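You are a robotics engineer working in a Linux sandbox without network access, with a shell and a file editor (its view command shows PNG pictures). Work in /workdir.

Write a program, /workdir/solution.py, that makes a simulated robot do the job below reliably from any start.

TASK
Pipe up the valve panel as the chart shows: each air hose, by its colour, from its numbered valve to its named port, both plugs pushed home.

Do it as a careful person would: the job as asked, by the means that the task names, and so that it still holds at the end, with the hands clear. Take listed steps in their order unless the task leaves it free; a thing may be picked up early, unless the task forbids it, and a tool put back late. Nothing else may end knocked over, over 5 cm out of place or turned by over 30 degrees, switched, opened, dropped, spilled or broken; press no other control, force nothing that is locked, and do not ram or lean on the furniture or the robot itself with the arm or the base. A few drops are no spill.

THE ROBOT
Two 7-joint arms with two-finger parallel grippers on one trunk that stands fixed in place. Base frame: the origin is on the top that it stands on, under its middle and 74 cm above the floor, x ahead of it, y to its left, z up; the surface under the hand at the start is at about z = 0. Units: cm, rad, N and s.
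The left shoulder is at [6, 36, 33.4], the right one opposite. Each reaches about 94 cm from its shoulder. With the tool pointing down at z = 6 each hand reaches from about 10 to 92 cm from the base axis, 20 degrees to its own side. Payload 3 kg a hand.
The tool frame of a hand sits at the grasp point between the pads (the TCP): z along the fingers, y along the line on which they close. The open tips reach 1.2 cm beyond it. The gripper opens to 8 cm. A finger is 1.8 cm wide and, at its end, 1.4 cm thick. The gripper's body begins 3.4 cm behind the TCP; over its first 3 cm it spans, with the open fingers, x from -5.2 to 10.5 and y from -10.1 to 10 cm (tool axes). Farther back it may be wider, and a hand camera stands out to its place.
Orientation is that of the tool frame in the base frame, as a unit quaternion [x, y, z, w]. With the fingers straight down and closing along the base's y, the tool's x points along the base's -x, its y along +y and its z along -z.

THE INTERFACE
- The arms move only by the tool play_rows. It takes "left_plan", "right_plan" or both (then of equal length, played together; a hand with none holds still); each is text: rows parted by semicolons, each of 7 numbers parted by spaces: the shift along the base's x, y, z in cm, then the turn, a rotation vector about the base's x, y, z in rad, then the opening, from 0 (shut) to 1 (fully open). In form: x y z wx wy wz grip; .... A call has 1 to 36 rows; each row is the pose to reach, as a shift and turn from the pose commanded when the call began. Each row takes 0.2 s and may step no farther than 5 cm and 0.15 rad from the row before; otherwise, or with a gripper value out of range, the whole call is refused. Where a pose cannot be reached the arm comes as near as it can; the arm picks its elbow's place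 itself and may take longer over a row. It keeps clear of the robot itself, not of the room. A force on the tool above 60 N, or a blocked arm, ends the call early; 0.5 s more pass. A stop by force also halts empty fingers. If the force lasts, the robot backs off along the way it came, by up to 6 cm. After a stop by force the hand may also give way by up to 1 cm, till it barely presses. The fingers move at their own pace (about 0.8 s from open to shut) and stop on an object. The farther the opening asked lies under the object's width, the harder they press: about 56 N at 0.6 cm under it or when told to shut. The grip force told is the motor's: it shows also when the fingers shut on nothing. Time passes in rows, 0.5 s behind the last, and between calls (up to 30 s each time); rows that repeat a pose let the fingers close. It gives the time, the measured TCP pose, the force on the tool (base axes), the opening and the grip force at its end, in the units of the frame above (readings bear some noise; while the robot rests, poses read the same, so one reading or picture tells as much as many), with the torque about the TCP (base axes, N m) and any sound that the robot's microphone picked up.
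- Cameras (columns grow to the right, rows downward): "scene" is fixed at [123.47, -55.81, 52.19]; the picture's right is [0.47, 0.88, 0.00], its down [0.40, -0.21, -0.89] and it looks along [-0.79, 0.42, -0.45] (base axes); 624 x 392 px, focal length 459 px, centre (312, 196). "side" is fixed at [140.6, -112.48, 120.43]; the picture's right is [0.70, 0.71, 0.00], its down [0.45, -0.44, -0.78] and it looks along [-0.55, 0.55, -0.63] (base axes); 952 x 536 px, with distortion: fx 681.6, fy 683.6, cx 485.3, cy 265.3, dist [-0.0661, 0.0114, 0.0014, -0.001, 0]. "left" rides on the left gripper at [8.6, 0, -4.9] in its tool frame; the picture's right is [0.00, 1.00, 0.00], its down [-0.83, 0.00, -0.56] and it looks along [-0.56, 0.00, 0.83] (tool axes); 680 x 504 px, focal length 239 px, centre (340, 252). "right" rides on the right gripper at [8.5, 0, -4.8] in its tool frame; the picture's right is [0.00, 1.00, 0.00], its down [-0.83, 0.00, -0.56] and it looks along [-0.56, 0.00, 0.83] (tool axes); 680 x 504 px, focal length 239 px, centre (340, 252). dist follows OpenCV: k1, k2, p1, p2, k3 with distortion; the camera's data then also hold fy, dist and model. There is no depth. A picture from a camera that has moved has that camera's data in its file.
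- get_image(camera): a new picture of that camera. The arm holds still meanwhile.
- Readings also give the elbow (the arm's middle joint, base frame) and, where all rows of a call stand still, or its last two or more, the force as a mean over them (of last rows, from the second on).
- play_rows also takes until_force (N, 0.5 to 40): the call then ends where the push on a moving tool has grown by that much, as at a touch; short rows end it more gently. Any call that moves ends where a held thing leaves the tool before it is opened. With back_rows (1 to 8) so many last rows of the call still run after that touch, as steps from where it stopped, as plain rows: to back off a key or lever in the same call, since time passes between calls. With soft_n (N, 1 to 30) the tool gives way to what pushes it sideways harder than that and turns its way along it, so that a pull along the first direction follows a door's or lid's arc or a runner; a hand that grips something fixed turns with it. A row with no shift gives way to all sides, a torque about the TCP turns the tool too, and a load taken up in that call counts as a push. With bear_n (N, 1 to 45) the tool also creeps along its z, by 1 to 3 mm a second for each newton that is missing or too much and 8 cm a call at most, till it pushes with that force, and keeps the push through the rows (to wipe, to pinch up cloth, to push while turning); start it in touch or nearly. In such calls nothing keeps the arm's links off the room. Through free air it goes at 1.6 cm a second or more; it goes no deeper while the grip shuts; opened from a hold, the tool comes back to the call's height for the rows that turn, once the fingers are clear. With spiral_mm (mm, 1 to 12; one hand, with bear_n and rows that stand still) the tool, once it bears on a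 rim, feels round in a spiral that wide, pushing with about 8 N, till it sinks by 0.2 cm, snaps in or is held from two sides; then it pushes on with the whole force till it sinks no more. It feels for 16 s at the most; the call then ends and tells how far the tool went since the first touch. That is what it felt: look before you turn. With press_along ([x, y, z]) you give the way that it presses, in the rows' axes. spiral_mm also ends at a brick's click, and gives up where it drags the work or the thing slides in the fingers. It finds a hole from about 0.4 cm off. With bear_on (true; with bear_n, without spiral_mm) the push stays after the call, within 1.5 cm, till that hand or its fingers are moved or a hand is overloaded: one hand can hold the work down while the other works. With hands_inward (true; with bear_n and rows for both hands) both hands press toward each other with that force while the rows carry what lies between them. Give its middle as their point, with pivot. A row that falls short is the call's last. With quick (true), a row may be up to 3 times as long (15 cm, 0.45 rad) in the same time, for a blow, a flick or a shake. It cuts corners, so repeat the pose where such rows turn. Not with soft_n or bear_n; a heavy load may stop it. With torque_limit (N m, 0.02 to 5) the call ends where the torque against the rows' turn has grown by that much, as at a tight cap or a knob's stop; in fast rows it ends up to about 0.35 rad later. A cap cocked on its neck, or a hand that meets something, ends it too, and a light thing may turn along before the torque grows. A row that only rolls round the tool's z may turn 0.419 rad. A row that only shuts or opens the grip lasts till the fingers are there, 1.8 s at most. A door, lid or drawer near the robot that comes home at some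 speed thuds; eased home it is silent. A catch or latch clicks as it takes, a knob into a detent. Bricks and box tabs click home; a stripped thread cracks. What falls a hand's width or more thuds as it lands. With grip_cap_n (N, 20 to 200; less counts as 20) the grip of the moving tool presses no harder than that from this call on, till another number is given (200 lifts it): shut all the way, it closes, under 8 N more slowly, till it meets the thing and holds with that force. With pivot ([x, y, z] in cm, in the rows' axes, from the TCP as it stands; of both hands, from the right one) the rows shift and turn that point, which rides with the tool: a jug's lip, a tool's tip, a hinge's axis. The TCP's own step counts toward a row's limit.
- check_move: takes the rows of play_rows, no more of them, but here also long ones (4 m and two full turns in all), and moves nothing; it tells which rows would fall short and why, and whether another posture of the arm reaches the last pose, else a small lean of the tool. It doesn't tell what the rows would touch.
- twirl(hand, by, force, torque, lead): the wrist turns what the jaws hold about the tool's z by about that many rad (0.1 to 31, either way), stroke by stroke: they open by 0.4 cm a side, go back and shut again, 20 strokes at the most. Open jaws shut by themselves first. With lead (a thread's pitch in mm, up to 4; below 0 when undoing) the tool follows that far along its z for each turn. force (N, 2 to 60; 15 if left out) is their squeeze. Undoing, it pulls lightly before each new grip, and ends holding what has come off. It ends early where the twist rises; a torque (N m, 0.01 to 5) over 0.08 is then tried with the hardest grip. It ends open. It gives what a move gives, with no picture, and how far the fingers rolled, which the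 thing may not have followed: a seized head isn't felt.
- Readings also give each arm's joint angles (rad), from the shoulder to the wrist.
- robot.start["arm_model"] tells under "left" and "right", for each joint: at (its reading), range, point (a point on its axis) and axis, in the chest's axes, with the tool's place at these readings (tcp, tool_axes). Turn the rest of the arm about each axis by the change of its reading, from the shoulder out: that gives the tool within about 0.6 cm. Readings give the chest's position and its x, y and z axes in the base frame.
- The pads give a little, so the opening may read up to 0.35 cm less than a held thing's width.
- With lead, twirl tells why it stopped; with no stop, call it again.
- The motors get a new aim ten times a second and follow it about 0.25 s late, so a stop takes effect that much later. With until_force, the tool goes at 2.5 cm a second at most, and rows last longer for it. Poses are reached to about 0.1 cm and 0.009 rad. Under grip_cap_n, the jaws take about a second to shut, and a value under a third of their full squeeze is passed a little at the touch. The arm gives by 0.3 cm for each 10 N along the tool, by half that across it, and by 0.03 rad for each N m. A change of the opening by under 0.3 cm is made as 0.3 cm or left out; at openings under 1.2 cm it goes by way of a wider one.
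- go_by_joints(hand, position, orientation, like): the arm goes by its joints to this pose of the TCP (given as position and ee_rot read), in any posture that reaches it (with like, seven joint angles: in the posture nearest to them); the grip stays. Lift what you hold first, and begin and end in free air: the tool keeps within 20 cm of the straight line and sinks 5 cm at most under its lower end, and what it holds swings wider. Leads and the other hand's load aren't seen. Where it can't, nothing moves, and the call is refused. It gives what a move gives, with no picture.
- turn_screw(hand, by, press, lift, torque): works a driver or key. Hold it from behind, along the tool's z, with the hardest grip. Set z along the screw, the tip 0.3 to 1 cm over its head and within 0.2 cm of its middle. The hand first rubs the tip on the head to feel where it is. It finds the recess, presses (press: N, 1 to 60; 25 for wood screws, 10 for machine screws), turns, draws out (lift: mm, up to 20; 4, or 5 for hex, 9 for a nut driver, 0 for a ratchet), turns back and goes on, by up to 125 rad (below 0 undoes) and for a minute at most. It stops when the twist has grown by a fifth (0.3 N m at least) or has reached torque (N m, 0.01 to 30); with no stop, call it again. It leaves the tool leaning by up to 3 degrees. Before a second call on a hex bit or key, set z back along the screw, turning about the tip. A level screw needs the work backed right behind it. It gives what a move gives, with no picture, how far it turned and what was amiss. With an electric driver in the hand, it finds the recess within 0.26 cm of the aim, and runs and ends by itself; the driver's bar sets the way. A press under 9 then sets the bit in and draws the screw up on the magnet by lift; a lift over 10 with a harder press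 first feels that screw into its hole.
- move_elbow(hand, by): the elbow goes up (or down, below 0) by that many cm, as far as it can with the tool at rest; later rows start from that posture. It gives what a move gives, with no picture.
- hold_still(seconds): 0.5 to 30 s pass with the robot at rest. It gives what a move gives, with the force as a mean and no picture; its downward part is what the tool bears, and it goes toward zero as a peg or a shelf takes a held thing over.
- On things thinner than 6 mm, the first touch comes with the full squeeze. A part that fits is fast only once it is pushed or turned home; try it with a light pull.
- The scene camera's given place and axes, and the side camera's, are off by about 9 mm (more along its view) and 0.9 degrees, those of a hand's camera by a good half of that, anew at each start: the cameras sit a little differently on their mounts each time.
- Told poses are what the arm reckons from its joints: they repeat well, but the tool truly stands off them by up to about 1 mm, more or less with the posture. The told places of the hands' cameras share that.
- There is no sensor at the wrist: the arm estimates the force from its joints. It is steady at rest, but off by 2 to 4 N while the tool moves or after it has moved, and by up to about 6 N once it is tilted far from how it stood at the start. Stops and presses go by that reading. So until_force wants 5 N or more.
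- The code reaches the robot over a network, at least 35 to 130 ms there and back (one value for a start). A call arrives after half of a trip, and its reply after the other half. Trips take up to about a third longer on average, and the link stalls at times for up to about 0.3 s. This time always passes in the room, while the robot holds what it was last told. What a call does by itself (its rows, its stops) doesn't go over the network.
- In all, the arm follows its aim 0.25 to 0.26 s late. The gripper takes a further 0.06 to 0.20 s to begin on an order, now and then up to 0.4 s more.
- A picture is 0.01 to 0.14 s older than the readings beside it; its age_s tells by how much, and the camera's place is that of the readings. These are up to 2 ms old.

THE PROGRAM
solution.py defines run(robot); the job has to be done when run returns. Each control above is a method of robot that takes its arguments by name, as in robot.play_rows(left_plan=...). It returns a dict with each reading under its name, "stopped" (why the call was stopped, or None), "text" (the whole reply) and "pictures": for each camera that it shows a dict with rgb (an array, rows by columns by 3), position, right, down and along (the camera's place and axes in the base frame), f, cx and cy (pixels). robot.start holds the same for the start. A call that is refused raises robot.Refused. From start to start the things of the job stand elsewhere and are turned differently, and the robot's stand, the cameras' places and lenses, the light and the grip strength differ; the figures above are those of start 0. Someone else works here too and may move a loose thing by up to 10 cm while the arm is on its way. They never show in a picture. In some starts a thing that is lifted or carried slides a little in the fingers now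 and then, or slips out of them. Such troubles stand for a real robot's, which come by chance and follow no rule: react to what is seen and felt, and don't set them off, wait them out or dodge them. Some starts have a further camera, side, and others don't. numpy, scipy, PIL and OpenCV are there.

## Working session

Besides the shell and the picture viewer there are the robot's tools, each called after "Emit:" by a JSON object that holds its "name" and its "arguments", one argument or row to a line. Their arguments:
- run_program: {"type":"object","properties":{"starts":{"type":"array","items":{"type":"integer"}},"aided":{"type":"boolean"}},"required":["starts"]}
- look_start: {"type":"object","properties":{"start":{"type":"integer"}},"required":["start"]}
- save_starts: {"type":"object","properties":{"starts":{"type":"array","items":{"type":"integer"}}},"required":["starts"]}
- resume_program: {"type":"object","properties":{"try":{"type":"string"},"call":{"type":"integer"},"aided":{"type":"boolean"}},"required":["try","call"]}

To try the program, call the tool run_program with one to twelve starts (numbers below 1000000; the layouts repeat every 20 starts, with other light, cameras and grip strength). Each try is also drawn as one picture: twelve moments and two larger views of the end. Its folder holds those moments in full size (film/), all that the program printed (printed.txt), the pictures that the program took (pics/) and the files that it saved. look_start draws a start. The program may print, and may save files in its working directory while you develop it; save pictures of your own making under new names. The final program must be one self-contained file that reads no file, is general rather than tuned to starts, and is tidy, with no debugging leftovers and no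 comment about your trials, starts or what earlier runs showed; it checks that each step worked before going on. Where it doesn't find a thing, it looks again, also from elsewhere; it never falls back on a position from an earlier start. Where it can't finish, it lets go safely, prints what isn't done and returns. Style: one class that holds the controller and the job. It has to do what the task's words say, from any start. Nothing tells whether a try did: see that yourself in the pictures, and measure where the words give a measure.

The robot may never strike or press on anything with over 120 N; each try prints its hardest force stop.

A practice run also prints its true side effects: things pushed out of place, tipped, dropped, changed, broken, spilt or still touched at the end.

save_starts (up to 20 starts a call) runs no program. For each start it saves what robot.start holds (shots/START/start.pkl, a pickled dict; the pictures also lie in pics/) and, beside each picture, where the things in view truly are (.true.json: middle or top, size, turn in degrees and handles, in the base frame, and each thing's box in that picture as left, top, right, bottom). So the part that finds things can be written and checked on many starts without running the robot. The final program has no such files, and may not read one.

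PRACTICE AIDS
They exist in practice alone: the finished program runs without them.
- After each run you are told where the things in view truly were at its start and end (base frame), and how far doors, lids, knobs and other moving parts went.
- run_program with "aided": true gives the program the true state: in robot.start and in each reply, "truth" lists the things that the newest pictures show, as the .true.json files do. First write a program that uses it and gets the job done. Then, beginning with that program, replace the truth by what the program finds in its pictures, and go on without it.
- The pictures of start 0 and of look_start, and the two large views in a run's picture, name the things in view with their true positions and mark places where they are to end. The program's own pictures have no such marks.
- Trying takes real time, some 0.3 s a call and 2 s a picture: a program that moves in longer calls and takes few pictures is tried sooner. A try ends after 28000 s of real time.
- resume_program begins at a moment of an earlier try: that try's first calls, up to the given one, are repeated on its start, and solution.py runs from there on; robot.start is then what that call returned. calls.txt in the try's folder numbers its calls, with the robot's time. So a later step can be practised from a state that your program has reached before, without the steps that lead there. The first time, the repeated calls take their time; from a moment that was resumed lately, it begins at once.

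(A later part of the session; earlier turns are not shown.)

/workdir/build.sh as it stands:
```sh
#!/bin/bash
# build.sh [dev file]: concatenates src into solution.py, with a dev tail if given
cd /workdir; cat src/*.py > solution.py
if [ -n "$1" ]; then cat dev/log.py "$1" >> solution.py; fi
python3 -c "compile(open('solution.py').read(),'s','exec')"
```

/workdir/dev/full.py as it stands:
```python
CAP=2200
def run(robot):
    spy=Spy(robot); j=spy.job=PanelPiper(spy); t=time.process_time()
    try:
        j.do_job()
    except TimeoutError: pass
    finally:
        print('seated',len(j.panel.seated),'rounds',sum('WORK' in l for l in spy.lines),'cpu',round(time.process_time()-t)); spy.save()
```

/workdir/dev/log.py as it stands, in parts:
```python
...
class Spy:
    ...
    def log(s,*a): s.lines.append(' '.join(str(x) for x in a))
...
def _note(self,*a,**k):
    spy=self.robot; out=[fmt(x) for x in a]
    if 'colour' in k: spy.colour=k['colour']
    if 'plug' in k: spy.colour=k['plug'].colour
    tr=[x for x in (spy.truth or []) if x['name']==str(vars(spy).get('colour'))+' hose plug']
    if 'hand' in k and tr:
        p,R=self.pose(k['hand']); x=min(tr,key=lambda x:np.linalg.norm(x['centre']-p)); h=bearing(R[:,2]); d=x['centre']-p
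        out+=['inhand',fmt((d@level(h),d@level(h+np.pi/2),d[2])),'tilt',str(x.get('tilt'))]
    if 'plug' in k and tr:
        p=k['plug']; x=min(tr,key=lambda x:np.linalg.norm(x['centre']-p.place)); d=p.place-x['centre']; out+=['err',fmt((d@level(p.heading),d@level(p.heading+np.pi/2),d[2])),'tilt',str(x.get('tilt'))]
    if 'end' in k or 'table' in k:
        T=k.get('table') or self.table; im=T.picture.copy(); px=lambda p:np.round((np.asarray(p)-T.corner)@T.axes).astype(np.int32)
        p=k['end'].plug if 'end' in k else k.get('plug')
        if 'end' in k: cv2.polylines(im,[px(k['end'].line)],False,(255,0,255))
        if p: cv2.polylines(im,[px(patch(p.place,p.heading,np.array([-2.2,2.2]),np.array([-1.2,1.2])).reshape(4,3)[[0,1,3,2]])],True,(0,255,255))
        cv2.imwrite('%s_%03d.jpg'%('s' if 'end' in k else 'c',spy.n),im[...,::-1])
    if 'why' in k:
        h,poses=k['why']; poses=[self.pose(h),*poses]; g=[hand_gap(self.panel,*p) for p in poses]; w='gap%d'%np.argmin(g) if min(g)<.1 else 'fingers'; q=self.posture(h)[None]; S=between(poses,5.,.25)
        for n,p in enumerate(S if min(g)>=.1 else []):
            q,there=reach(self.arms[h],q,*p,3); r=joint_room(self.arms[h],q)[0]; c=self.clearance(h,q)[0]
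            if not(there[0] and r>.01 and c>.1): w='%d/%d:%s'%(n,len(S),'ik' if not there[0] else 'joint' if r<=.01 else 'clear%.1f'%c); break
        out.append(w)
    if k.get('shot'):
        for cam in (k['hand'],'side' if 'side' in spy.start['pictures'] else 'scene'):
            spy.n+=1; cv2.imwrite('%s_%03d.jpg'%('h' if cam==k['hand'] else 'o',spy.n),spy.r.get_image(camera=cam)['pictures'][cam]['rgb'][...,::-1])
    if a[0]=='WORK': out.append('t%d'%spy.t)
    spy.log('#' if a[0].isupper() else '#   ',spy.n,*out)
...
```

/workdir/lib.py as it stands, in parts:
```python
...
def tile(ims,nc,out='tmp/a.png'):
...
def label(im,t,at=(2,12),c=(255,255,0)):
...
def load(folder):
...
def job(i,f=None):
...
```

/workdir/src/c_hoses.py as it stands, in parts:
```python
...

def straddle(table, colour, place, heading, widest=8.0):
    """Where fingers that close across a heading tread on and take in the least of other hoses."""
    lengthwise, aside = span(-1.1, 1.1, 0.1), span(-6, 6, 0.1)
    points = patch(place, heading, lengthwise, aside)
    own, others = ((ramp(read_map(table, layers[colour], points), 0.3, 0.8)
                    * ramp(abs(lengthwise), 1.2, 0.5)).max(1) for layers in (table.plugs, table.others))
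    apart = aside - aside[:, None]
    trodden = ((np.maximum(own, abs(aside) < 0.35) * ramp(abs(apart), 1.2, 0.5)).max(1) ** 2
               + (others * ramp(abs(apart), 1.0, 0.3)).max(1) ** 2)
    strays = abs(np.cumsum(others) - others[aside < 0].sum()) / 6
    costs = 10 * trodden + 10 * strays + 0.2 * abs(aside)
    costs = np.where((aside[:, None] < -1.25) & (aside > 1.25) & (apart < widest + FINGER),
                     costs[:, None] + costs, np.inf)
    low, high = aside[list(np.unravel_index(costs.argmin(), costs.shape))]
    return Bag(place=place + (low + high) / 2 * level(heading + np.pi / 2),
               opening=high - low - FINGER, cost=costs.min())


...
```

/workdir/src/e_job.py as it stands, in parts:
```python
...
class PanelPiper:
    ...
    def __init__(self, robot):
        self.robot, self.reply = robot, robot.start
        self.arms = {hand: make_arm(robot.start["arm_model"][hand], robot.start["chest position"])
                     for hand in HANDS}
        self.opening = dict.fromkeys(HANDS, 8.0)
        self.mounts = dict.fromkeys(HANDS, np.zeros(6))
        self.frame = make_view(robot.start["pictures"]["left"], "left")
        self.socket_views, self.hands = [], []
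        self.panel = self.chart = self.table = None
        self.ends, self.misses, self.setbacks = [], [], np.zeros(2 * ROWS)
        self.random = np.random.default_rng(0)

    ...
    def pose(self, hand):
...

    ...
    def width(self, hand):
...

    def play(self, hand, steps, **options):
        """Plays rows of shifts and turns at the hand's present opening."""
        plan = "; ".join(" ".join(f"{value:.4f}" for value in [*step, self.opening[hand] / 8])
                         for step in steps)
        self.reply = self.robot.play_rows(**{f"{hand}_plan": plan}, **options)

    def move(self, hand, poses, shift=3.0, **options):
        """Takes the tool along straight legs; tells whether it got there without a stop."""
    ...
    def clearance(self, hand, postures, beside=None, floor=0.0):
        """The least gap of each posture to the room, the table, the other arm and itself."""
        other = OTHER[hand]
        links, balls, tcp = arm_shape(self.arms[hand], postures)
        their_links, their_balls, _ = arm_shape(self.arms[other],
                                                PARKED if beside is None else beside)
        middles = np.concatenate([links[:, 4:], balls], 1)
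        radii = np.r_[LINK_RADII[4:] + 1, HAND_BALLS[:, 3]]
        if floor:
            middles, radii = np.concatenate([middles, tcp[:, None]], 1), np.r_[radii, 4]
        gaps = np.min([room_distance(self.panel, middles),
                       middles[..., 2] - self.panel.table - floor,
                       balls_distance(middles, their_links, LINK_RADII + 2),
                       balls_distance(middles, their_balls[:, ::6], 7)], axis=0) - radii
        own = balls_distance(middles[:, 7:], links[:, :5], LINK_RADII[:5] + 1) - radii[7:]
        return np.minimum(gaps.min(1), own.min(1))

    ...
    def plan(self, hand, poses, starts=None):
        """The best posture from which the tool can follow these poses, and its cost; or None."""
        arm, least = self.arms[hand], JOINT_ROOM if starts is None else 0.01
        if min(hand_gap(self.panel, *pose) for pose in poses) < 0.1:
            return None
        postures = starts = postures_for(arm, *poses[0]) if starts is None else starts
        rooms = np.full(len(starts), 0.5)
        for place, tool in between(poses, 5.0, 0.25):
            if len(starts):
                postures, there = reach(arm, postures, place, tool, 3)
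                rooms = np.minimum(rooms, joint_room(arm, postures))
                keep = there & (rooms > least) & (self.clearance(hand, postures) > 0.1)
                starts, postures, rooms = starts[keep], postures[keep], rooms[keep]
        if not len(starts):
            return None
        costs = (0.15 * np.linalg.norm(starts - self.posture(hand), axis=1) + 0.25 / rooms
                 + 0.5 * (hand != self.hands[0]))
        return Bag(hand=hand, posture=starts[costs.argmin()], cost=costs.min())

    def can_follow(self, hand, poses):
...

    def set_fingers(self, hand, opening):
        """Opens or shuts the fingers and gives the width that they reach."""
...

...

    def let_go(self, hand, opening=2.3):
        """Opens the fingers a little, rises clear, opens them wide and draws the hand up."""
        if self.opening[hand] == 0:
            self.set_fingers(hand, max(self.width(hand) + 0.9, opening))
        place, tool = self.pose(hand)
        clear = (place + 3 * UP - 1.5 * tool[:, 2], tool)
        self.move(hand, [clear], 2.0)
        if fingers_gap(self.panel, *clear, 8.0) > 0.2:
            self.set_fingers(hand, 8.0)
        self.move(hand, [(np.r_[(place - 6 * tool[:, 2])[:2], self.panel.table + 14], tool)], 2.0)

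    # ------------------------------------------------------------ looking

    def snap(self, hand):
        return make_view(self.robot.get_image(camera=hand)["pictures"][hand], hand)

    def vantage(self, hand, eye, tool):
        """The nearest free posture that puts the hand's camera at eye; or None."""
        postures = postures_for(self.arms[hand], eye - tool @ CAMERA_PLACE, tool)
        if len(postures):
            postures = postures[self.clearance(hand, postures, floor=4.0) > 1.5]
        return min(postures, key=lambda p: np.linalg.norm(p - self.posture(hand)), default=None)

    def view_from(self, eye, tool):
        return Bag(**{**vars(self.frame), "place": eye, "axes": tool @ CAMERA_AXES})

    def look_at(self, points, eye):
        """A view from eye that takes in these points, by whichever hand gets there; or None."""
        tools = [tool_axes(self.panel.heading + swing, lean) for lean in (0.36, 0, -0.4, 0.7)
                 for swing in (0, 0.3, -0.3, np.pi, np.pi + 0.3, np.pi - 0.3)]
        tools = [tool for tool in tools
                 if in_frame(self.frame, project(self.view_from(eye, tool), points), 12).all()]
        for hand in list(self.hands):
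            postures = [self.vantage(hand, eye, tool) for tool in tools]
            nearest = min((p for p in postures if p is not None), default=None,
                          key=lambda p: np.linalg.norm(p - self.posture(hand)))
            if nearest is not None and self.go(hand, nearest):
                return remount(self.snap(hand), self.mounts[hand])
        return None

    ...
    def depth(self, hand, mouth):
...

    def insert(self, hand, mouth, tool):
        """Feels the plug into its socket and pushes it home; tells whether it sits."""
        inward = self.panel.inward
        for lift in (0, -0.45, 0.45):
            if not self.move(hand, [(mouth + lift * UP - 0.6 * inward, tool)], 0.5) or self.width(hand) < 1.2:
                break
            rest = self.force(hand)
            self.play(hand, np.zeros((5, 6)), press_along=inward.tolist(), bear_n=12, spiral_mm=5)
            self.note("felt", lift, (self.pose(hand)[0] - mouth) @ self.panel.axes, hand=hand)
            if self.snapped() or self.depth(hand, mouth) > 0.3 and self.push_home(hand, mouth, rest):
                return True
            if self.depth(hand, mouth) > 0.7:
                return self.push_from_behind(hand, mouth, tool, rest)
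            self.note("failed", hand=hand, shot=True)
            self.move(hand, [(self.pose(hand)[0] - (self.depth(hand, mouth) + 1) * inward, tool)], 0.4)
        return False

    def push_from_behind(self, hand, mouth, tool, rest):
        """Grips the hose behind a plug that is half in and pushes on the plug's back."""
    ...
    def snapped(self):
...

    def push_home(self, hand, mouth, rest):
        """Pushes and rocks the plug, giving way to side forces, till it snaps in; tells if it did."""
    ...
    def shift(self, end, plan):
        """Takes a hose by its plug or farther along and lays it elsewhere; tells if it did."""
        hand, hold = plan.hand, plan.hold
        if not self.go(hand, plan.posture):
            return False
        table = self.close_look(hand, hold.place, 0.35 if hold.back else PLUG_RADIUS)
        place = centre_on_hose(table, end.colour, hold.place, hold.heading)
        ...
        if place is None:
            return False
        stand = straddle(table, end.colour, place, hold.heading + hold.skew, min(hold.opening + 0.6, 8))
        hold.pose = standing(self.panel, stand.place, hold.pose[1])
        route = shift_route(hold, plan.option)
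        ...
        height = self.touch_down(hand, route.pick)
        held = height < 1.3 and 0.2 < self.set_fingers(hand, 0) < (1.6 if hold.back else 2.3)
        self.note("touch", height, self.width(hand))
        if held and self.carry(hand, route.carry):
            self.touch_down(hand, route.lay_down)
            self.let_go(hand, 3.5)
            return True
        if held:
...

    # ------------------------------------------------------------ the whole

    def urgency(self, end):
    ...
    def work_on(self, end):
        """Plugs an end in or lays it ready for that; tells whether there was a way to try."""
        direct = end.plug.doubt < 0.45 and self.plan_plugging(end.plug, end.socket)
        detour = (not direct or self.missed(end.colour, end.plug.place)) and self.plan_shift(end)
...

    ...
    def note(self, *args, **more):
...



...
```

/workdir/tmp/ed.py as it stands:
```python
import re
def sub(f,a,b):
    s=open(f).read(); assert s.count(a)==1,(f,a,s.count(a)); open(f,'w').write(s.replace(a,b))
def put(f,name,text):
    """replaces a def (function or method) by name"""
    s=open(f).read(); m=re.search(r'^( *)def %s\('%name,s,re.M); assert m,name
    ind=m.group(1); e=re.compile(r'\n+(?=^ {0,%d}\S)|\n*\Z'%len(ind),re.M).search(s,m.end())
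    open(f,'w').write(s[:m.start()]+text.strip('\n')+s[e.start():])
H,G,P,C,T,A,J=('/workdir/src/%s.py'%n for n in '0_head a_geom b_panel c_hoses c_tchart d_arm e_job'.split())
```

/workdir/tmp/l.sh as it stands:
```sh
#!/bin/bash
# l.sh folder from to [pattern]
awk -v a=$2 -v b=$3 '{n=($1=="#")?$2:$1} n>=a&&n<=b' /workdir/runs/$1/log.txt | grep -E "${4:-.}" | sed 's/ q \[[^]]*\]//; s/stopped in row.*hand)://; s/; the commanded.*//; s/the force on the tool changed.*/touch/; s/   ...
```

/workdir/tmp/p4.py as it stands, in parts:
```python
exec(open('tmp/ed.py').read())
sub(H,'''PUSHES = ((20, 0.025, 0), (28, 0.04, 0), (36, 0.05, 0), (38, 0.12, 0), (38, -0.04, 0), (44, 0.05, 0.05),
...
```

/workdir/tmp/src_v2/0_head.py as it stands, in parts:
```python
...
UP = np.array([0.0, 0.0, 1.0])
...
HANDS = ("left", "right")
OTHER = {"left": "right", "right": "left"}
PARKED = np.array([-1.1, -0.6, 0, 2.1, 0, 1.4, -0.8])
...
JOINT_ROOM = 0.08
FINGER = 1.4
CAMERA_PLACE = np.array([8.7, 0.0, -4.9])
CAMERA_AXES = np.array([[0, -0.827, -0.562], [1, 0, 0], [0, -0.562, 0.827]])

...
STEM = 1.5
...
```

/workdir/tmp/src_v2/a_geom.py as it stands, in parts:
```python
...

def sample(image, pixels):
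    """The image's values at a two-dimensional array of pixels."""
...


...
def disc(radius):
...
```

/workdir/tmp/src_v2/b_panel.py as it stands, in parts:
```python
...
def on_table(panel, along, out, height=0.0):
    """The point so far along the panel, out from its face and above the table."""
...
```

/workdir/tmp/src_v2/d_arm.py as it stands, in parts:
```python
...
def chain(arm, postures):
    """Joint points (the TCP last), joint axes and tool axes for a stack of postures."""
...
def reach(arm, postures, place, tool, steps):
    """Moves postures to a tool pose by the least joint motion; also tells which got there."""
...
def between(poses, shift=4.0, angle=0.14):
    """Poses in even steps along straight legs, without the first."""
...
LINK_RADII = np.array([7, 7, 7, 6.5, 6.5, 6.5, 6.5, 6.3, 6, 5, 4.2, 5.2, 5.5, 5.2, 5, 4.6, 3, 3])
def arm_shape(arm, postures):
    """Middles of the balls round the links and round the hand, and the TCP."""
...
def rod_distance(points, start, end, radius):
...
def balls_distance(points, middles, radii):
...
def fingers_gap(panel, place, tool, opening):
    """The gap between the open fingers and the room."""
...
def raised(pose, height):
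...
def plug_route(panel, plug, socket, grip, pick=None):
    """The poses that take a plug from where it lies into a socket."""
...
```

View /workdir/tmp/a.png

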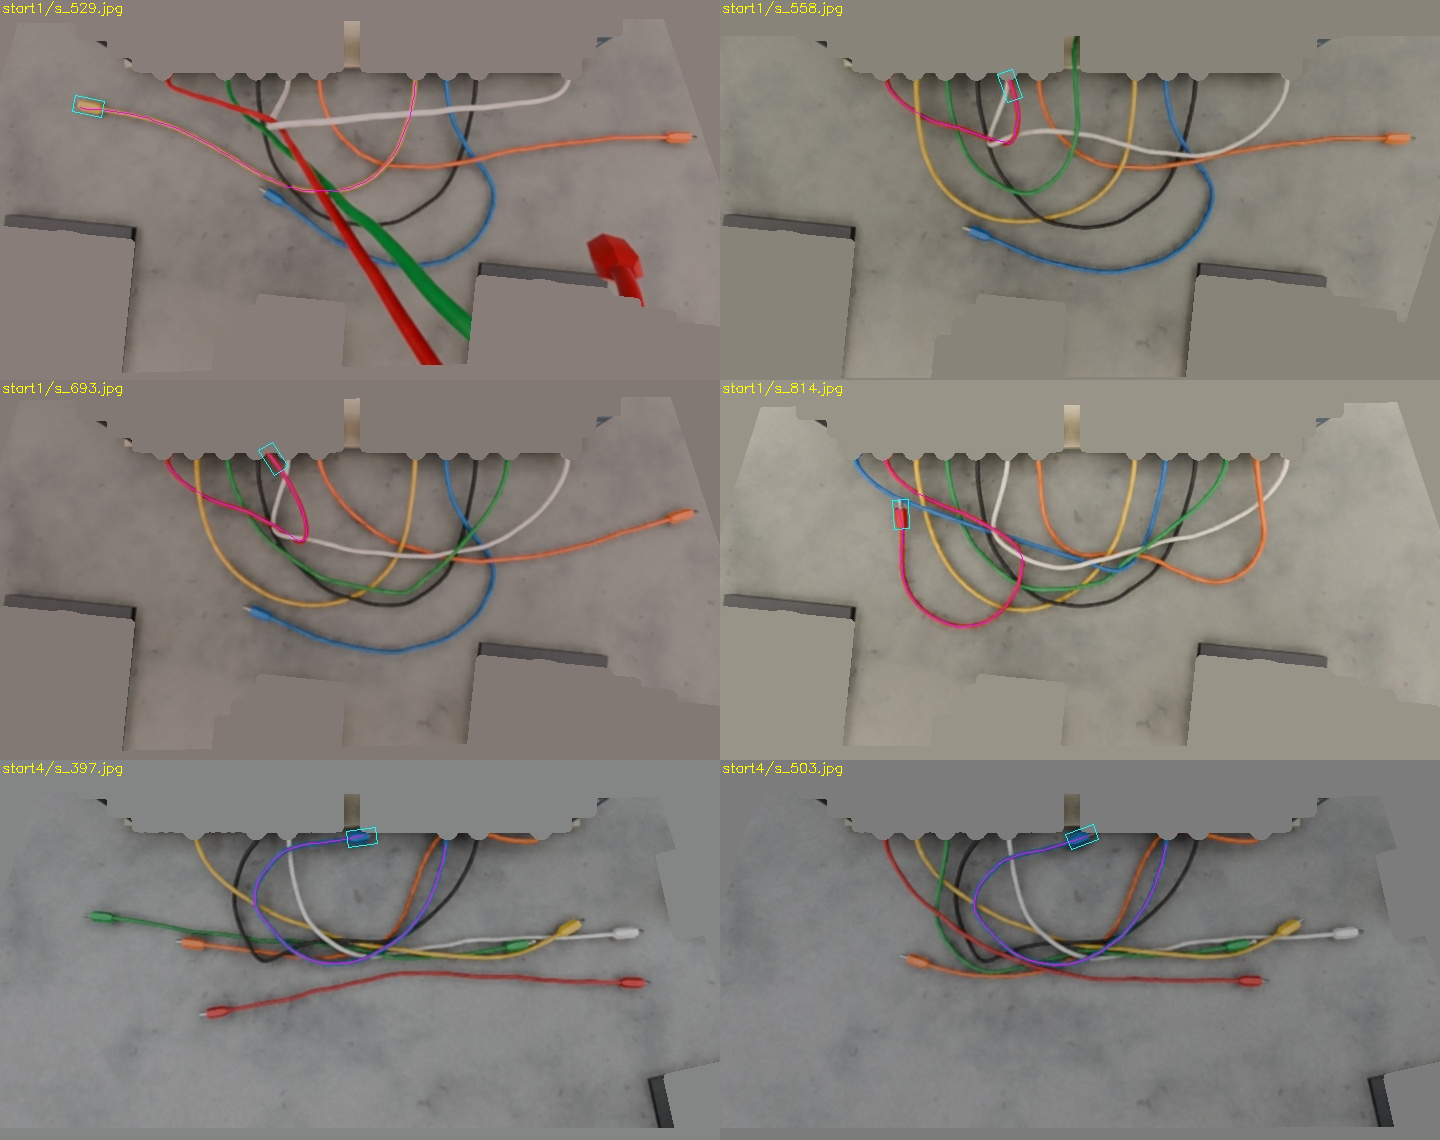

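```bash
cd /workdir && export OMP_NUM_THREADS=1 && tmp/l.sh 014_start1 514 532 | cut -c1-100; python3 - <<'E'
exec(open('lib.py').read())
j,V=job(1,'runs/014_start1'); vs=[v for v in V if 509<v.n<531]; print([(v.n,v.tag) for v in vs])
tile([v.rgb for v in vs[-2:]],2)
E
```

```text
514 pic 69 left close_look/shift
# 514 close [ 0.15 -0. 0. ]
# 514 stand 1.90 11.59
515 1037.0 play l [20.61, -21.67, 2.55] F [-0.3, 1.2, 2.4] w 1.94 
516 1040.8 play l [20.48, -21.79, 0.58] F [0.2, -1.2, 2.1] w 1.94 {'until_force': 7} touch
517 1041.5 play l [20.61, -21.77, 0.62] F [0.4, -1.3, 0.9] w 1.94 
518 1043.2 play l [20.6, -21.76, 0.63] F [0.5, -1.3, 1.3] w 0.5 
# 518 touch 0.06 0.50
519 1051.3 play l [34.15, -22.79, 6.63] F [-2.0, -0.4, 1.4] w 0.5 {'until_force': 18} 
# 519 carried True 0.50 inhand (11.41 -10.13 -6.43) tilt 66
520 1052.4 play l [34.25, -22.79, 2.7] F [-1.0, -0.6, 2.3] w 0.5 
521 1055.3 play l [34.31, -22.78, 1.66] F [-1.2, 0.2, 5.0] w 0.5 {'until_force': 7} touch
522 1056.0 play l [34.27, -22.76, 1.64] F [-0.3, -0.5, 5.7] w 0.5 
523 1057.6 play l [34.19, -22.73, 1.56] F [-1.9, -0.7, 3.0] w 3.49 
524 1058.7 play l [33.92, -22.32, 5.88] F [0.4, -0.2, -0.6] w 3.49 
525 1060.5 play l [33.91, -22.32, 5.92] F [-0.5, -0.5, 0.4] w 7.99 
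526 1061.8 play l [33.28, -20.87, 12.99] F [0.2, 0.3, -0.7] w 7.99 
527 1063.4 go_b l [30.06, -12.71, 23.34] F [-1.3, -1.7, -3.0] w 7.99 dq 0.09 
528 1064.9 go_b l [16.89, -6.81, 33.23] F [1.7, 2.0, -4.0] w 7.96 dq 0.02 
529 pic 70 left look_at/survey
# 529 WORK yellow 2 [-9.83 -5.93] 1.37 0.06 64 True (right (0.22 False 0) 2.91) t1064
530 1068.6 go_b l [47.51, 20.76, 42.88] F [-1.6, -0.1, -1.8] w 7.99 dq 0.01 ['heard: thud, thud, thu
531 1070.8 go_b l [40.31, 60.23, 52.49] F [-1.4, -1.8, 1.5] w 7.99 dq 0.01 
532 1072.4 go_b l [24.22, 71.82, 57.14] F [-1.2, 0.6, 0.1] w 7.99 dq 0.04 
[(511, 'look_at/survey'), (514, 'close_look/shift'), (529, 'look_at/survey')]
```

View /workdir/tmp/a.png

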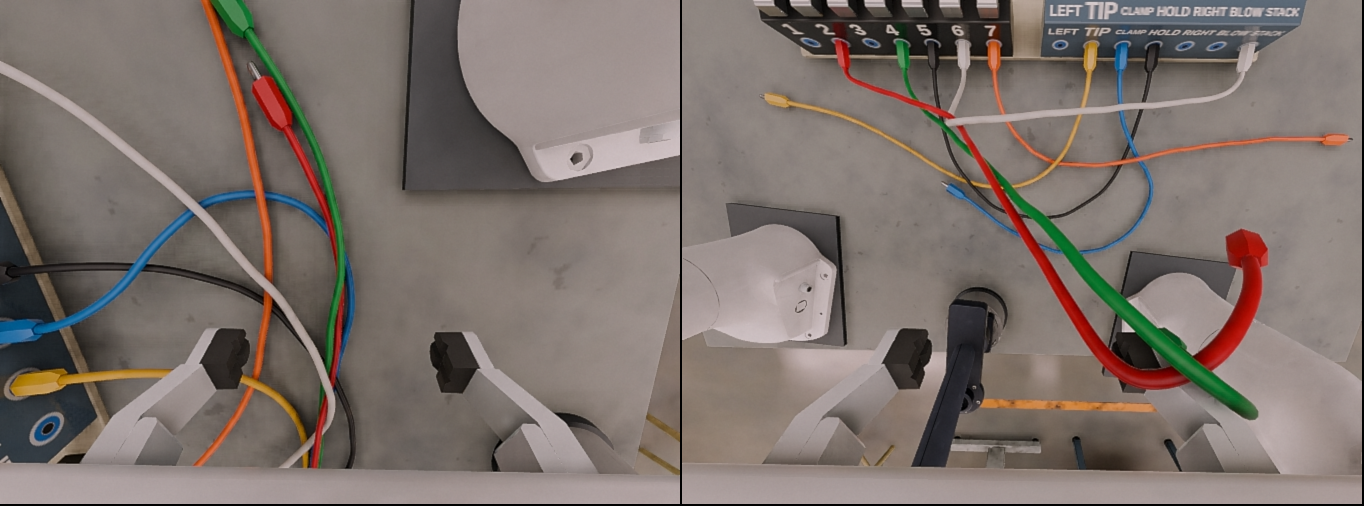

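```bash
cd /workdir && cat > tmp/t18.py <<'E'
import sys,re,glob
# events: thuds, stops and forces while travelling or withdrawing
for f in sorted(glob.glob(f'runs/{sys.argv[1]}_*/log.txt')):
    w=''; out=[]
    for l in open(f):
        if ' WORK ' in l: w=l.split()[3][:3]+l.split()[4]; ok=''
        if '# ' in l and ' shift ' in l: w+='S'
        if ' seated' in l: w+='+'
        m=re.search(r'F \[([^]]*)\] w ([\d.]+)',l)
        if m:
            F=sum(float(x)**2 for x in m[1].split(','))**.5; n=l.split()[0]
            if 'thud' in l or 'passed its limit' in l or (F>10 and float(m[2])>6.5): out.append('%s:%s:%s%s F%d'%(n,w,l.split()[2],' thud'*('thud' in l)+' STOP'*('passed its' in l),F))
    print(f[5:-8],'; '.join(out)[:400])
E
python3 tmp/t18.py 014;python3 tmp/t18.py 013
```

```text
014_start1 530:yel2:go_b thud F2
014_start10 
014_start11 424:bla4S:play F12; 425:bla4S:play F38; 426:bla4S:go_b STOP F29; 427:bla4S:go_b STOP F34; 428:bla4S:go_b STOP F2
014_start12 
014_start14 
014_start15 
014_start17 1048:whi13S:play STOP F2
014_start18 
014_start19 582:gre11:play STOP F3
014_start4 
014_start6 
014_start8 
013_start0 
013_start1 
013_start13 
013_start14 359:yel8S:go_b thud F2
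013_start2 
013_start3 
013_start4 767:red1:go_b thud F3
013_start5 440:yel8S:go_b STOP F2
013_start7 298:red7S:go_b thud F2
013_start8 
```

```bash
cd /workdir && export OMP_NUM_THREADS=1 && cat > tmp/t19.py <<'E'
exec(open('lib.py').read())
ims=[]
for f in sorted(glob.glob('runs/014_*'))+[f'runs/013_start{i}' for i in (14,4,7,5,0)]:
    st,V=load(f); out=[]; allv=[]
    for h in HANDS:
        vs=[v.rgb for v in st.socket_views if v.camera==h]
        if not vs: continue
        top=np.max(vs,axis=(0,3)); pads=cv2.erode(np.uint8(top<100),disc(2))>0; pads[:315]=0; pads[410:]=0
        out.append('%d/%d'%(pads.sum(),np.percentile(top[pads],90)))
        for v in V:
            if v.camera==h and ('survey' in v.tag or 'shift' in v.tag):
                x=v.rgb[pads].astype(int); c=((x.max(-1)>130)|(np.ptp(x,axis=-1)>45)).sum(); allv.append((c,v.n))
                if c>15: ims.append(label(v.rgb[230:,140:540].copy(),f'{f[5:]} {v.n} {c}'))
    print(f[5:],*out,[(int(a),b) for a,b in sorted(allv)[::-1][:3] if a])
tile(ims[:12],4)
E
python3 tmp/t19.py
```

```text
014_start1 3612/58 4620/72 [(4321, 823), (1803, 826), (1340, 567)]
014_start10 3805/65 4104/61 []
014_start11 3568/68 4905/58 [(843, 438)]
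014_start12 3667/81 2817/59 []
014_start14 4387/59 3610/64 [(2160, 382), (1897, 488), (1785, 386)]
014_start15 5917/60 3502/55 []
014_start17 3246/89 3124/80 [(2825, 454), (1874, 449), (4, 688)]
014_start18 3125/54 4838/52 []
014_start19 4042/65 5459/69 []
014_start4 4149/58 6366/53 []
014_start6 3118/64 4134/61 [(3937, 633), (2282, 379), (1852, 277)]
014_start8 4653/58 3589/52 []
013_start14 4396/52 3633/65 [(3623, 386), (3398, 688), (3371, 680)]
013_start4 4142/59 6381/52 [(5548, 389), (4912, 423), (4877, 152)]
013_start7 4577/61 3870/89 [(3801, 457), (3534, 152), (3128, 544)]
013_start5 3604/70 5129/67 [(4443, 337), (4416, 145), (4225, 373)]
013_start0 3977/62 3326/86 [(1735, 109), (1022, 167), (965, 321)]
```

View /workdir/tmp/a.png

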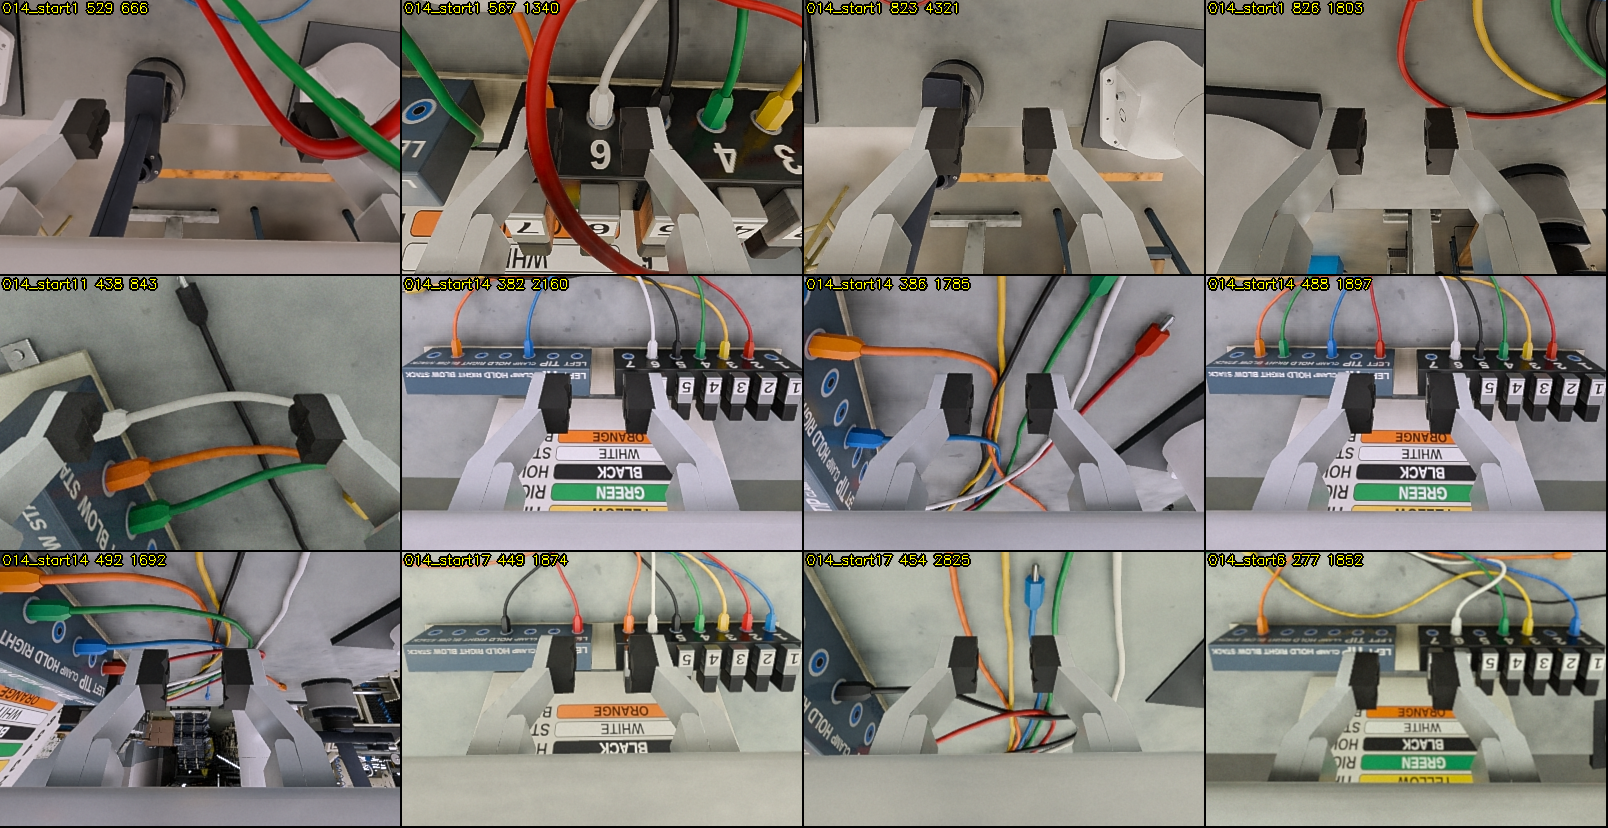

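```bash
cd /workdir && grep -h REFUSED runs/014*/log.txt | sed 's/^[0-9]* //; s/\[.*//; s/-\?[0-9.]\+/N/g' | sort | uniq -c | sort -rn | cut -c1-330 | head -4; awk '{n=($1=="#")?$2:$1} n>=528&&n<=541' runs/014_start12/log.txt | sed 's/REFUSED.*\[/REF [/; s/F \[[^]]*\]//; s/  */ /g' | cut -c1-170; tmp/l.sh 014_start12 654 657; tmp/l.sh 014_start4 434 437;  tmp/l.sh 014_start4 318 331 "#"; tmp/l.sh 014_start4 150 180 "#" | cut -c1-100
```

```text
      7 go_by_joints left REFUSED it found no way there; nothing moved 
      5 go_by_joints right REFUSED it found no way there; nothing moved 
528 1066.8 go_b r [41.92, -23.12, 43.07] w 7.96 q [ 0.18 -0.67 0.21 2.47 -0.09 1.18 -1.32] dq 0.01 
529 1069.1 go_b r [38.73, -58.88, 52.54] w 7.96 q [-0.68 -0.62 0.08 2.22 -0.02 1.33 -0.98] dq 0.01 
530 1070.6 go_b r [24.17, -71.92, 57.08] w 7.96 q [-1.14 -0.6 0.02 2.1 0.02 1.41 -0.82] dq 0.04 
531 1073.7 go_b l [68.78, 27.09, 49.49] w 7.99 q [-0.27 -0.05 0.47 1.87 -0.44 0.86 -1.74] dq 0.02 
532 1074.6 go_b l [68.98, 17.56, 48.34] w 7.99 q [-0.19 0.02 0.54 1.85 -0.49 0.8 -1.84] dq 0.03 
533 1077.0 go_b l [28.61, -35.4, 11.58] w 7.99 q [ 0.64 0.92 0.67 1.67 -0.9 0.34 -2.88] dq 0.03 
534 1078.7 play l [26.23, -36.12, 10.51] w 7.99 q [ 0.66 0.96 0.68 1.65 -0.91 0.34 -2.93] 
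535 1079.9 go_b l [34.64, -37.57, 17.86] w 7.99 q [ 0.57 0.92 0.72 1.56 -0.87 0.33 -2.94] dq 0.03 
536 go_by_joints left RE
537 go_by_joints left RE
538 1080.9 go_b l [27.59, -37.03, 12.13] w 7.99 q [ 0.64 0.96 0.69 1.62 -0.92 0.32 -2.93] dq 0.02 
539 1082.3 play l [26.17, -36.75, 10.93] w 7.99 q [ 0.65 0.97 0.7 1.63 -0.92 0.33 -2.95] 
540 1083.2 go_b l [30.29, -35.03, 11.05] w 7.99 q [ 0.58 0.96 0.7 1.65 -0.94 0.33 -3.01] dq 0.02 
541 go_by_joints left RE
654 1318.2 play l [24.94, -30.41, 4.72] F [-0.5, 0.4, 0.7] w 1.58 
# 654 touch inf 1.58
655 1319.5 play l [24.95, -29.87, 9.15] F [-0.9, 0.1, 0.3] w 1.58 
656 1321.4 play l [24.94, -29.87, 9.14] F [-1.0, 0.3, 0.2] w 7.99 
657 1322.8 play l [24.9, -28.32, 13.15] F [-1.4, 0.0, 1.1] w 7.99 
434 pic 57 right close_look/shift
# 434 close [0.01 0.55 0. ]
# 434 stand 5.20 3.03
435 896.3 play r [57.12, -17.02, 4.3] F [0.6, 12.0, 28.9] w 5.17 
# 435 touch inf 5.17
436 897.5 play r [57.04, -16.94, 7.14] F [1.7, 1.1, -2.3] w 5.2 
437 899.2 play r [57.07, -16.93, 7.18] F [1.5, 1.2, -2.2] w 8.01 
# 319 touch 0.89 1.43 inhand (1.74 0.05 -1.41) tilt 82
# 320 carried True 1.43 inhand (1.78 0.03 -1.28) tilt 82
# 322 felt 0 [-0.1 2.03 -0.14] inhand (0.30 0.13 -2.63) tilt 7
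# 323 push 13/0/0 [-0.91 -7.28 -3.7 ] False inhand (0.29 0.12 -2.65) tilt 6
# 325 opened inhand (-1.27 -0.11 -3.23) tilt 97
# 328 behind inhand (2.52 0.02 -2.17) tilt 97
# 331 failed inhand (2.51 0.02 -2.17) tilt 97
# 150 push 20/0.02/0 [ -6.75 -19.99 -6.6 ] False inhand (1.04 -0.33 -0.47) tilt 95
# 151 push 28/0.03/0 [ 0.94 -26.34 -3.2 ] False inhand (1.00 -0.31 -0.46) tilt 95
# 152 push 35/0.03/0 [ -3.91 -34.31 -4.3 ] False inhand (0.98 -0.29 -0.47) tilt 95
# 153 push 35/0.12/0 [ 2.81 -35.46 4.8 ] False inhand (1.00 -0.25 -0.44) tilt 95
# 154 push 35/-0.05/0 [ 0.48 -34.24 0.3 ] False inhand (1.00 -0.30 -0.63) tilt 87
# 155 push 35/0.2/0 [ 0.97 -35.05 5.4 ] False inhand (1.06 -0.17 -0.51) tilt 93
# 156 push 39/0.04/0.05 [ -7.58 -37.6 -2.6 ] False inhand (0.89 -0.26 -0.51) tilt 89
# 157 push 39/0.04/-0.05 [ 4.03 -39.07 2.1 ] False inhand (0.82 -0.26 -0.51) tilt 89
# 158 push 44/0/0 [ -2.22 -42.24 -3.6 ] False inhand (0.87 -0.28 -0.61) tilt 87
# 159 push 44/0.1/0 [ 5.79 -43.19 2.7 ] False inhand (0.94 -0.24 -0.50) tilt 92
# 160 push 44/-0.1/0 [ -8.28 -43.1 -7. ] False inhand (0.72 -0.25 -0.60) tilt 88
# 162 opened inhand (0.53 -0.12 -0.38) tilt 91
# 165 behind inhand (3.74 -1.47 0.18) tilt 91
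# 167 push 20/0.02/0 [ -0.02 -18.46 0.4 ] False inhand (3.42 -1.22 0.01) tilt 90
# 168 push 28/0.03/0 [ -0.93 -26.66 1. ] False inhand (3.26 -1.06 0.09) tilt 89
# 169 push 35/0.03/0 [ -1.48 -33.76 -4. ] False inhand (3.21 -1.09 0.06) tilt 89
# 170 push 35/0.12/0 [ -0.01 -33.43 -1.7 ] False inhand (3.23 -0.90 0.23) tilt 89
# 171 push 35/-0.05/0 [ 1.03 -34.42 -5.1 ] False inhand (3.10 -1.18 -0.01) tilt 89
# 172 push 35/0.2/0 [ -1.23 -35.76 2.9 ] False inhand (3.15 -0.73 0.50) tilt 89
# 173 push 39/0.04/0.05 [ -1.79 -36.91 -5.2 ] False inhand (3.08 -1.07 0.24) tilt 89
# 174 push 39/0.04/-0.05 [ 3.47 -38.38 -1.6 ] False inhand (3.21 -0.96 0.26) tilt 89
# 175 push 44/0/0 [ -6.65 -43.03 -3.9 ] False inhand (3.13 -1.11 0.20) tilt 89
# 176 push 44/0.1/0 [ 3.93 -42.69 1. ] False inhand (3.17 -0.91 0.32) tilt 90
# 177 push 44/-0.1/0 [ -3.74 -41.86 -4.6 ] False inhand (3.03 -1.37 0.09) tilt 89
# 180 failed inhand (3.76 -1.44 0.07) tilt 90
```

```bash
cd /workdir && export OMP_NUM_THREADS=1 && cat > tmp/p5.py <<'E'
exec(open('tmp/ed.py').read())
put(J,'let_go','''
    def let_go(self, hand, opening=2.3):
        """Opens the fingers, draws the hand up and slips out from under a hose that came along."""
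        if self.opening[hand] == 0:
            self.set_fingers(hand, max(self.width(hand) + 0.9, opening))
        free = self.draw_up(hand)
        for _ in range(4):
            place, tool = self.pose(hand)
            side = self.snagged_side(hand) or not free and np.sign(tool[:, 1] @ self.panel.inward)
            if not side:
                return
            self.note("snag", side, free, hand=hand, shot=True)
            for height in (4, 8, 13):
                aside = (np.r_[(place + 6 * side * tool[:, 1])[:2], self.panel.table + height], tool)
                if fingers_gap(self.panel, *aside, OPEN) > 1 and self.can_follow(hand, [aside]):
                    self.move(hand, [aside], 2.0, until_force=15)
                    break
            free = self.draw_up(hand)

    def draw_up(self, hand):
        """Rises from the table and opens wide once there is room; tells whether nothing held it back."""
        place, tool = self.pose(hand)
        for aim in (place + 3 * UP - 1.5 * tool[:, 2],
                    np.r_[(place - 6 * tool[:, 2])[:2], self.panel.table + 14]):
            if not self.move(hand, [(aim, tool)], 2.0, until_force=14) and self.reply["stopped"]:
                return False
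            if self.opening[hand] < OPEN and fingers_gap(self.panel, aim, tool, OPEN) > 0.2:
                self.set_fingers(hand, OPEN)
        return True

    def snagged_side(self, hand):
        """The side (along the tool's y) of an open finger whose black pad a hose covers, or 0."""
        if self.width(hand) < OPEN - 0.1:
            return 0
        pads = find_pads([view for view in self.socket_views if view.camera == hand])
        colours = self.snap(hand).rgb[pads]
        columns = np.nonzero(pads)[1][(colours.max(1) > 130) | (np.ptp(colours, axis=1) > 45)]
        return np.sign(columns.mean() - self.frame.centre[0]) if len(columns) > 60 else 0
''')
sub(G,'''def sample(''','''def find_pads(views):
    """The pixels that the open fingers' black pads take up in all these views of one hand."""
    dark = np.max([view.rgb for view in views], axis=(0, 3)) < 100
    below = (np.arange(len(dark)) - views[0].centre[1]) / views[0].focal
    return (cv2.erode(np.uint8(dark), disc(2)) > 0) & (abs(below - 0.46) < 0.2)[:, None]


def sample(''')
sub(H,"FINGER = 1.4\n","FINGER = 1.4\nOPEN = 8.0\n")
sub(J,"dict.fromkeys(HANDS, 8.0)","dict.fromkeys(HANDS, OPEN)")
sub(J,"self.opening[hand] / 8]","self.opening[hand] / OPEN]")
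sub(J,"min(hold.opening + 0.6, 8)","min(hold.opening + 0.6, OPEN)")
sub(C,"widest=8.0","widest=OPEN")
sub(J,'''        held = height < 1.3 and 0.2 < self.set_fingers(hand, 0) < (1.6 if hold.back else 2.3)
''','''        held = height < 1.3 and 0.2 < self.grope(hand) < (1.6 if hold.back else 2.3)
''')
sub(J,'''            self.let_go(hand, 3.5)
''','''            roomy = fingers_gap(self.panel, *self.pose(hand), OPEN) > 0.5
            self.let_go(hand, OPEN if roomy else 3.5)
''')
sub(J,'''    # ------------------------------------------------------------ the whole
''','''    def grope(self, hand):
        """Shuts the fingers, and again higher up as long as they find nothing; gives their width."""
        opening = self.opening[hand]
        for _ in range(2):
            if self.set_fingers(hand, 0) > 0.2:
                return self.width(hand)
            self.note("higher")
            self.set_fingers(hand, opening + 0.5)
            self.move(hand, [raised(self.pose(hand), 1.7)])
        return self.set_fingers(hand, 0)

    # ------------------------------------------------------------ the whole
''')
sub(J,"self.set_fingers(hand, opening + 0.5)","self.set_fingers(hand, max(opening, 2.3))")
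sub(J,'''                       balls_distance(middles, their_links, LINK_RADII + 2),
''','''                       rod_distance(middles, shoulder * [1, 1, 0], shoulder, 12),
                       balls_distance(middles, their_links, LINK_RADII + 2),
''')
sub(J,'''        other = OTHER[hand]
        links, balls''','''        other = self.arms[OTHER[hand]]
        links, balls''')
sub(J,'''arm_shape(self.arms[other],
                                                PARKED if beside is None else beside)''','''arm_shape(other, PARKED if beside is None else beside)''')
sub(J,"shoulder * [1, 1, 0], shoulder, 12","other.shoulder * [1, 1, 0], other.shoulder, 12")
sub(J,'''        arm, least = self.arms[hand], JOINT_ROOM if starts is None else 0.01
''','''        arm = self.arms[hand]
        room, gap, effort = (JOINT_ROOM, 0.1, 3) if starts is None else (0.01, -0.3, 6)
''')
sub(J,"reach(arm, postures, place, tool, 3)","reach(arm, postures, place, tool, effort)")
sub(J,"(rooms > least) & (self.clearance(hand, postures) > 0.1)","(rooms > room) & (self.clearance(hand, postures) > gap)")
sub(J,'''            if self.snapped() or self.depth(hand, mouth) > 0.3 and self.push_home(hand, mouth, rest):
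                return True
            if self.depth(hand, mouth) > 0.7:
                return self.push_from_behind(hand, mouth, tool, rest)
            self.note("failed", hand=hand, shot=True)
            self.move(hand, [(self.pose(hand)[0] - (self.depth(hand, mouth) + 1) * inward, tool)], 0.4)
''','''            felt = self.depth(hand, mouth)
            entered, askew = 0.3 < felt < STEM + 0.2, felt >= STEM + 0.2
            if self.snapped() or entered and self.push_home(hand, mouth, rest):
                return True
            if entered and self.depth(hand, mouth) > 0.7:
                return self.push_from_behind(hand, mouth, tool, rest)
            self.note("failed", hand=hand, shot=True)
            self.move(hand, [(self.pose(hand)[0] - (self.depth(hand, mouth) + 1) * inward, tool)], 0.4)
            if askew:
                break
''')
sub(J,"direct = end.plug.doubt < 0.45 and","direct = end.plug.doubt < 0.45 + 0.3 * min(self.setbacks[end.socket], 1) and")
E
python3 tmp/p5.py && ./build.sh dev/full.py && sed -i 's/reach(self.arms\[h\],q,\*p,3)/reach(self.arms[h],q,*p,6)/; s/and c>.1)/and c>-.3)/' dev/log.py && python3 - <<'E'
exec(open('lib.py').read())
import re
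# the ik case of 014_start17 at 435
j,V=job(17,'runs/014_start17'); P=j.panel
L=[l for l in open('runs/014_start17/log.txt')]
i=[k for k,l in enumerate(L) if '16/18:ik' in l][0]
l=[x for x in L[:i] if ' q [' in x][-1]; q=np.array(re.search(r' q \[([^]]*)\]',l)[1].split(),float)[None]; print(l[:150])
pl=Bag(place=on_table(P,63,15,.72),heading=P.heading-1.6,pitch=0.)
pts,_,tl=chain(j.arms['right'],q)
for p in between([(pts[0,7],tl[0])]+plug_route(P,pl,8,(.32,True,0)).poses[1:],5.,.25):
    q,t=reach(j.arms['right'],q,*p,6); print(q[0].round(2),t) if abs(q[0,6])>1.8 or not t[0] else 0
print(j.arms['right'].low,j.arms['right'].high)
E
```

```text
441 910.1 play r [37.53, -44.84, 10.4] F [3.2, 3.7, -0.5] w 2.31 q [ 0.07 -0.09 -0.41  2.91 -1.17  0.33 -1.01]    

[-2.862 -1.728 -2.862  0.105 -2.862 -0.576 -3.648] [2.862 1.728 2.862 3.037 2.862 3.124 2.077]
```

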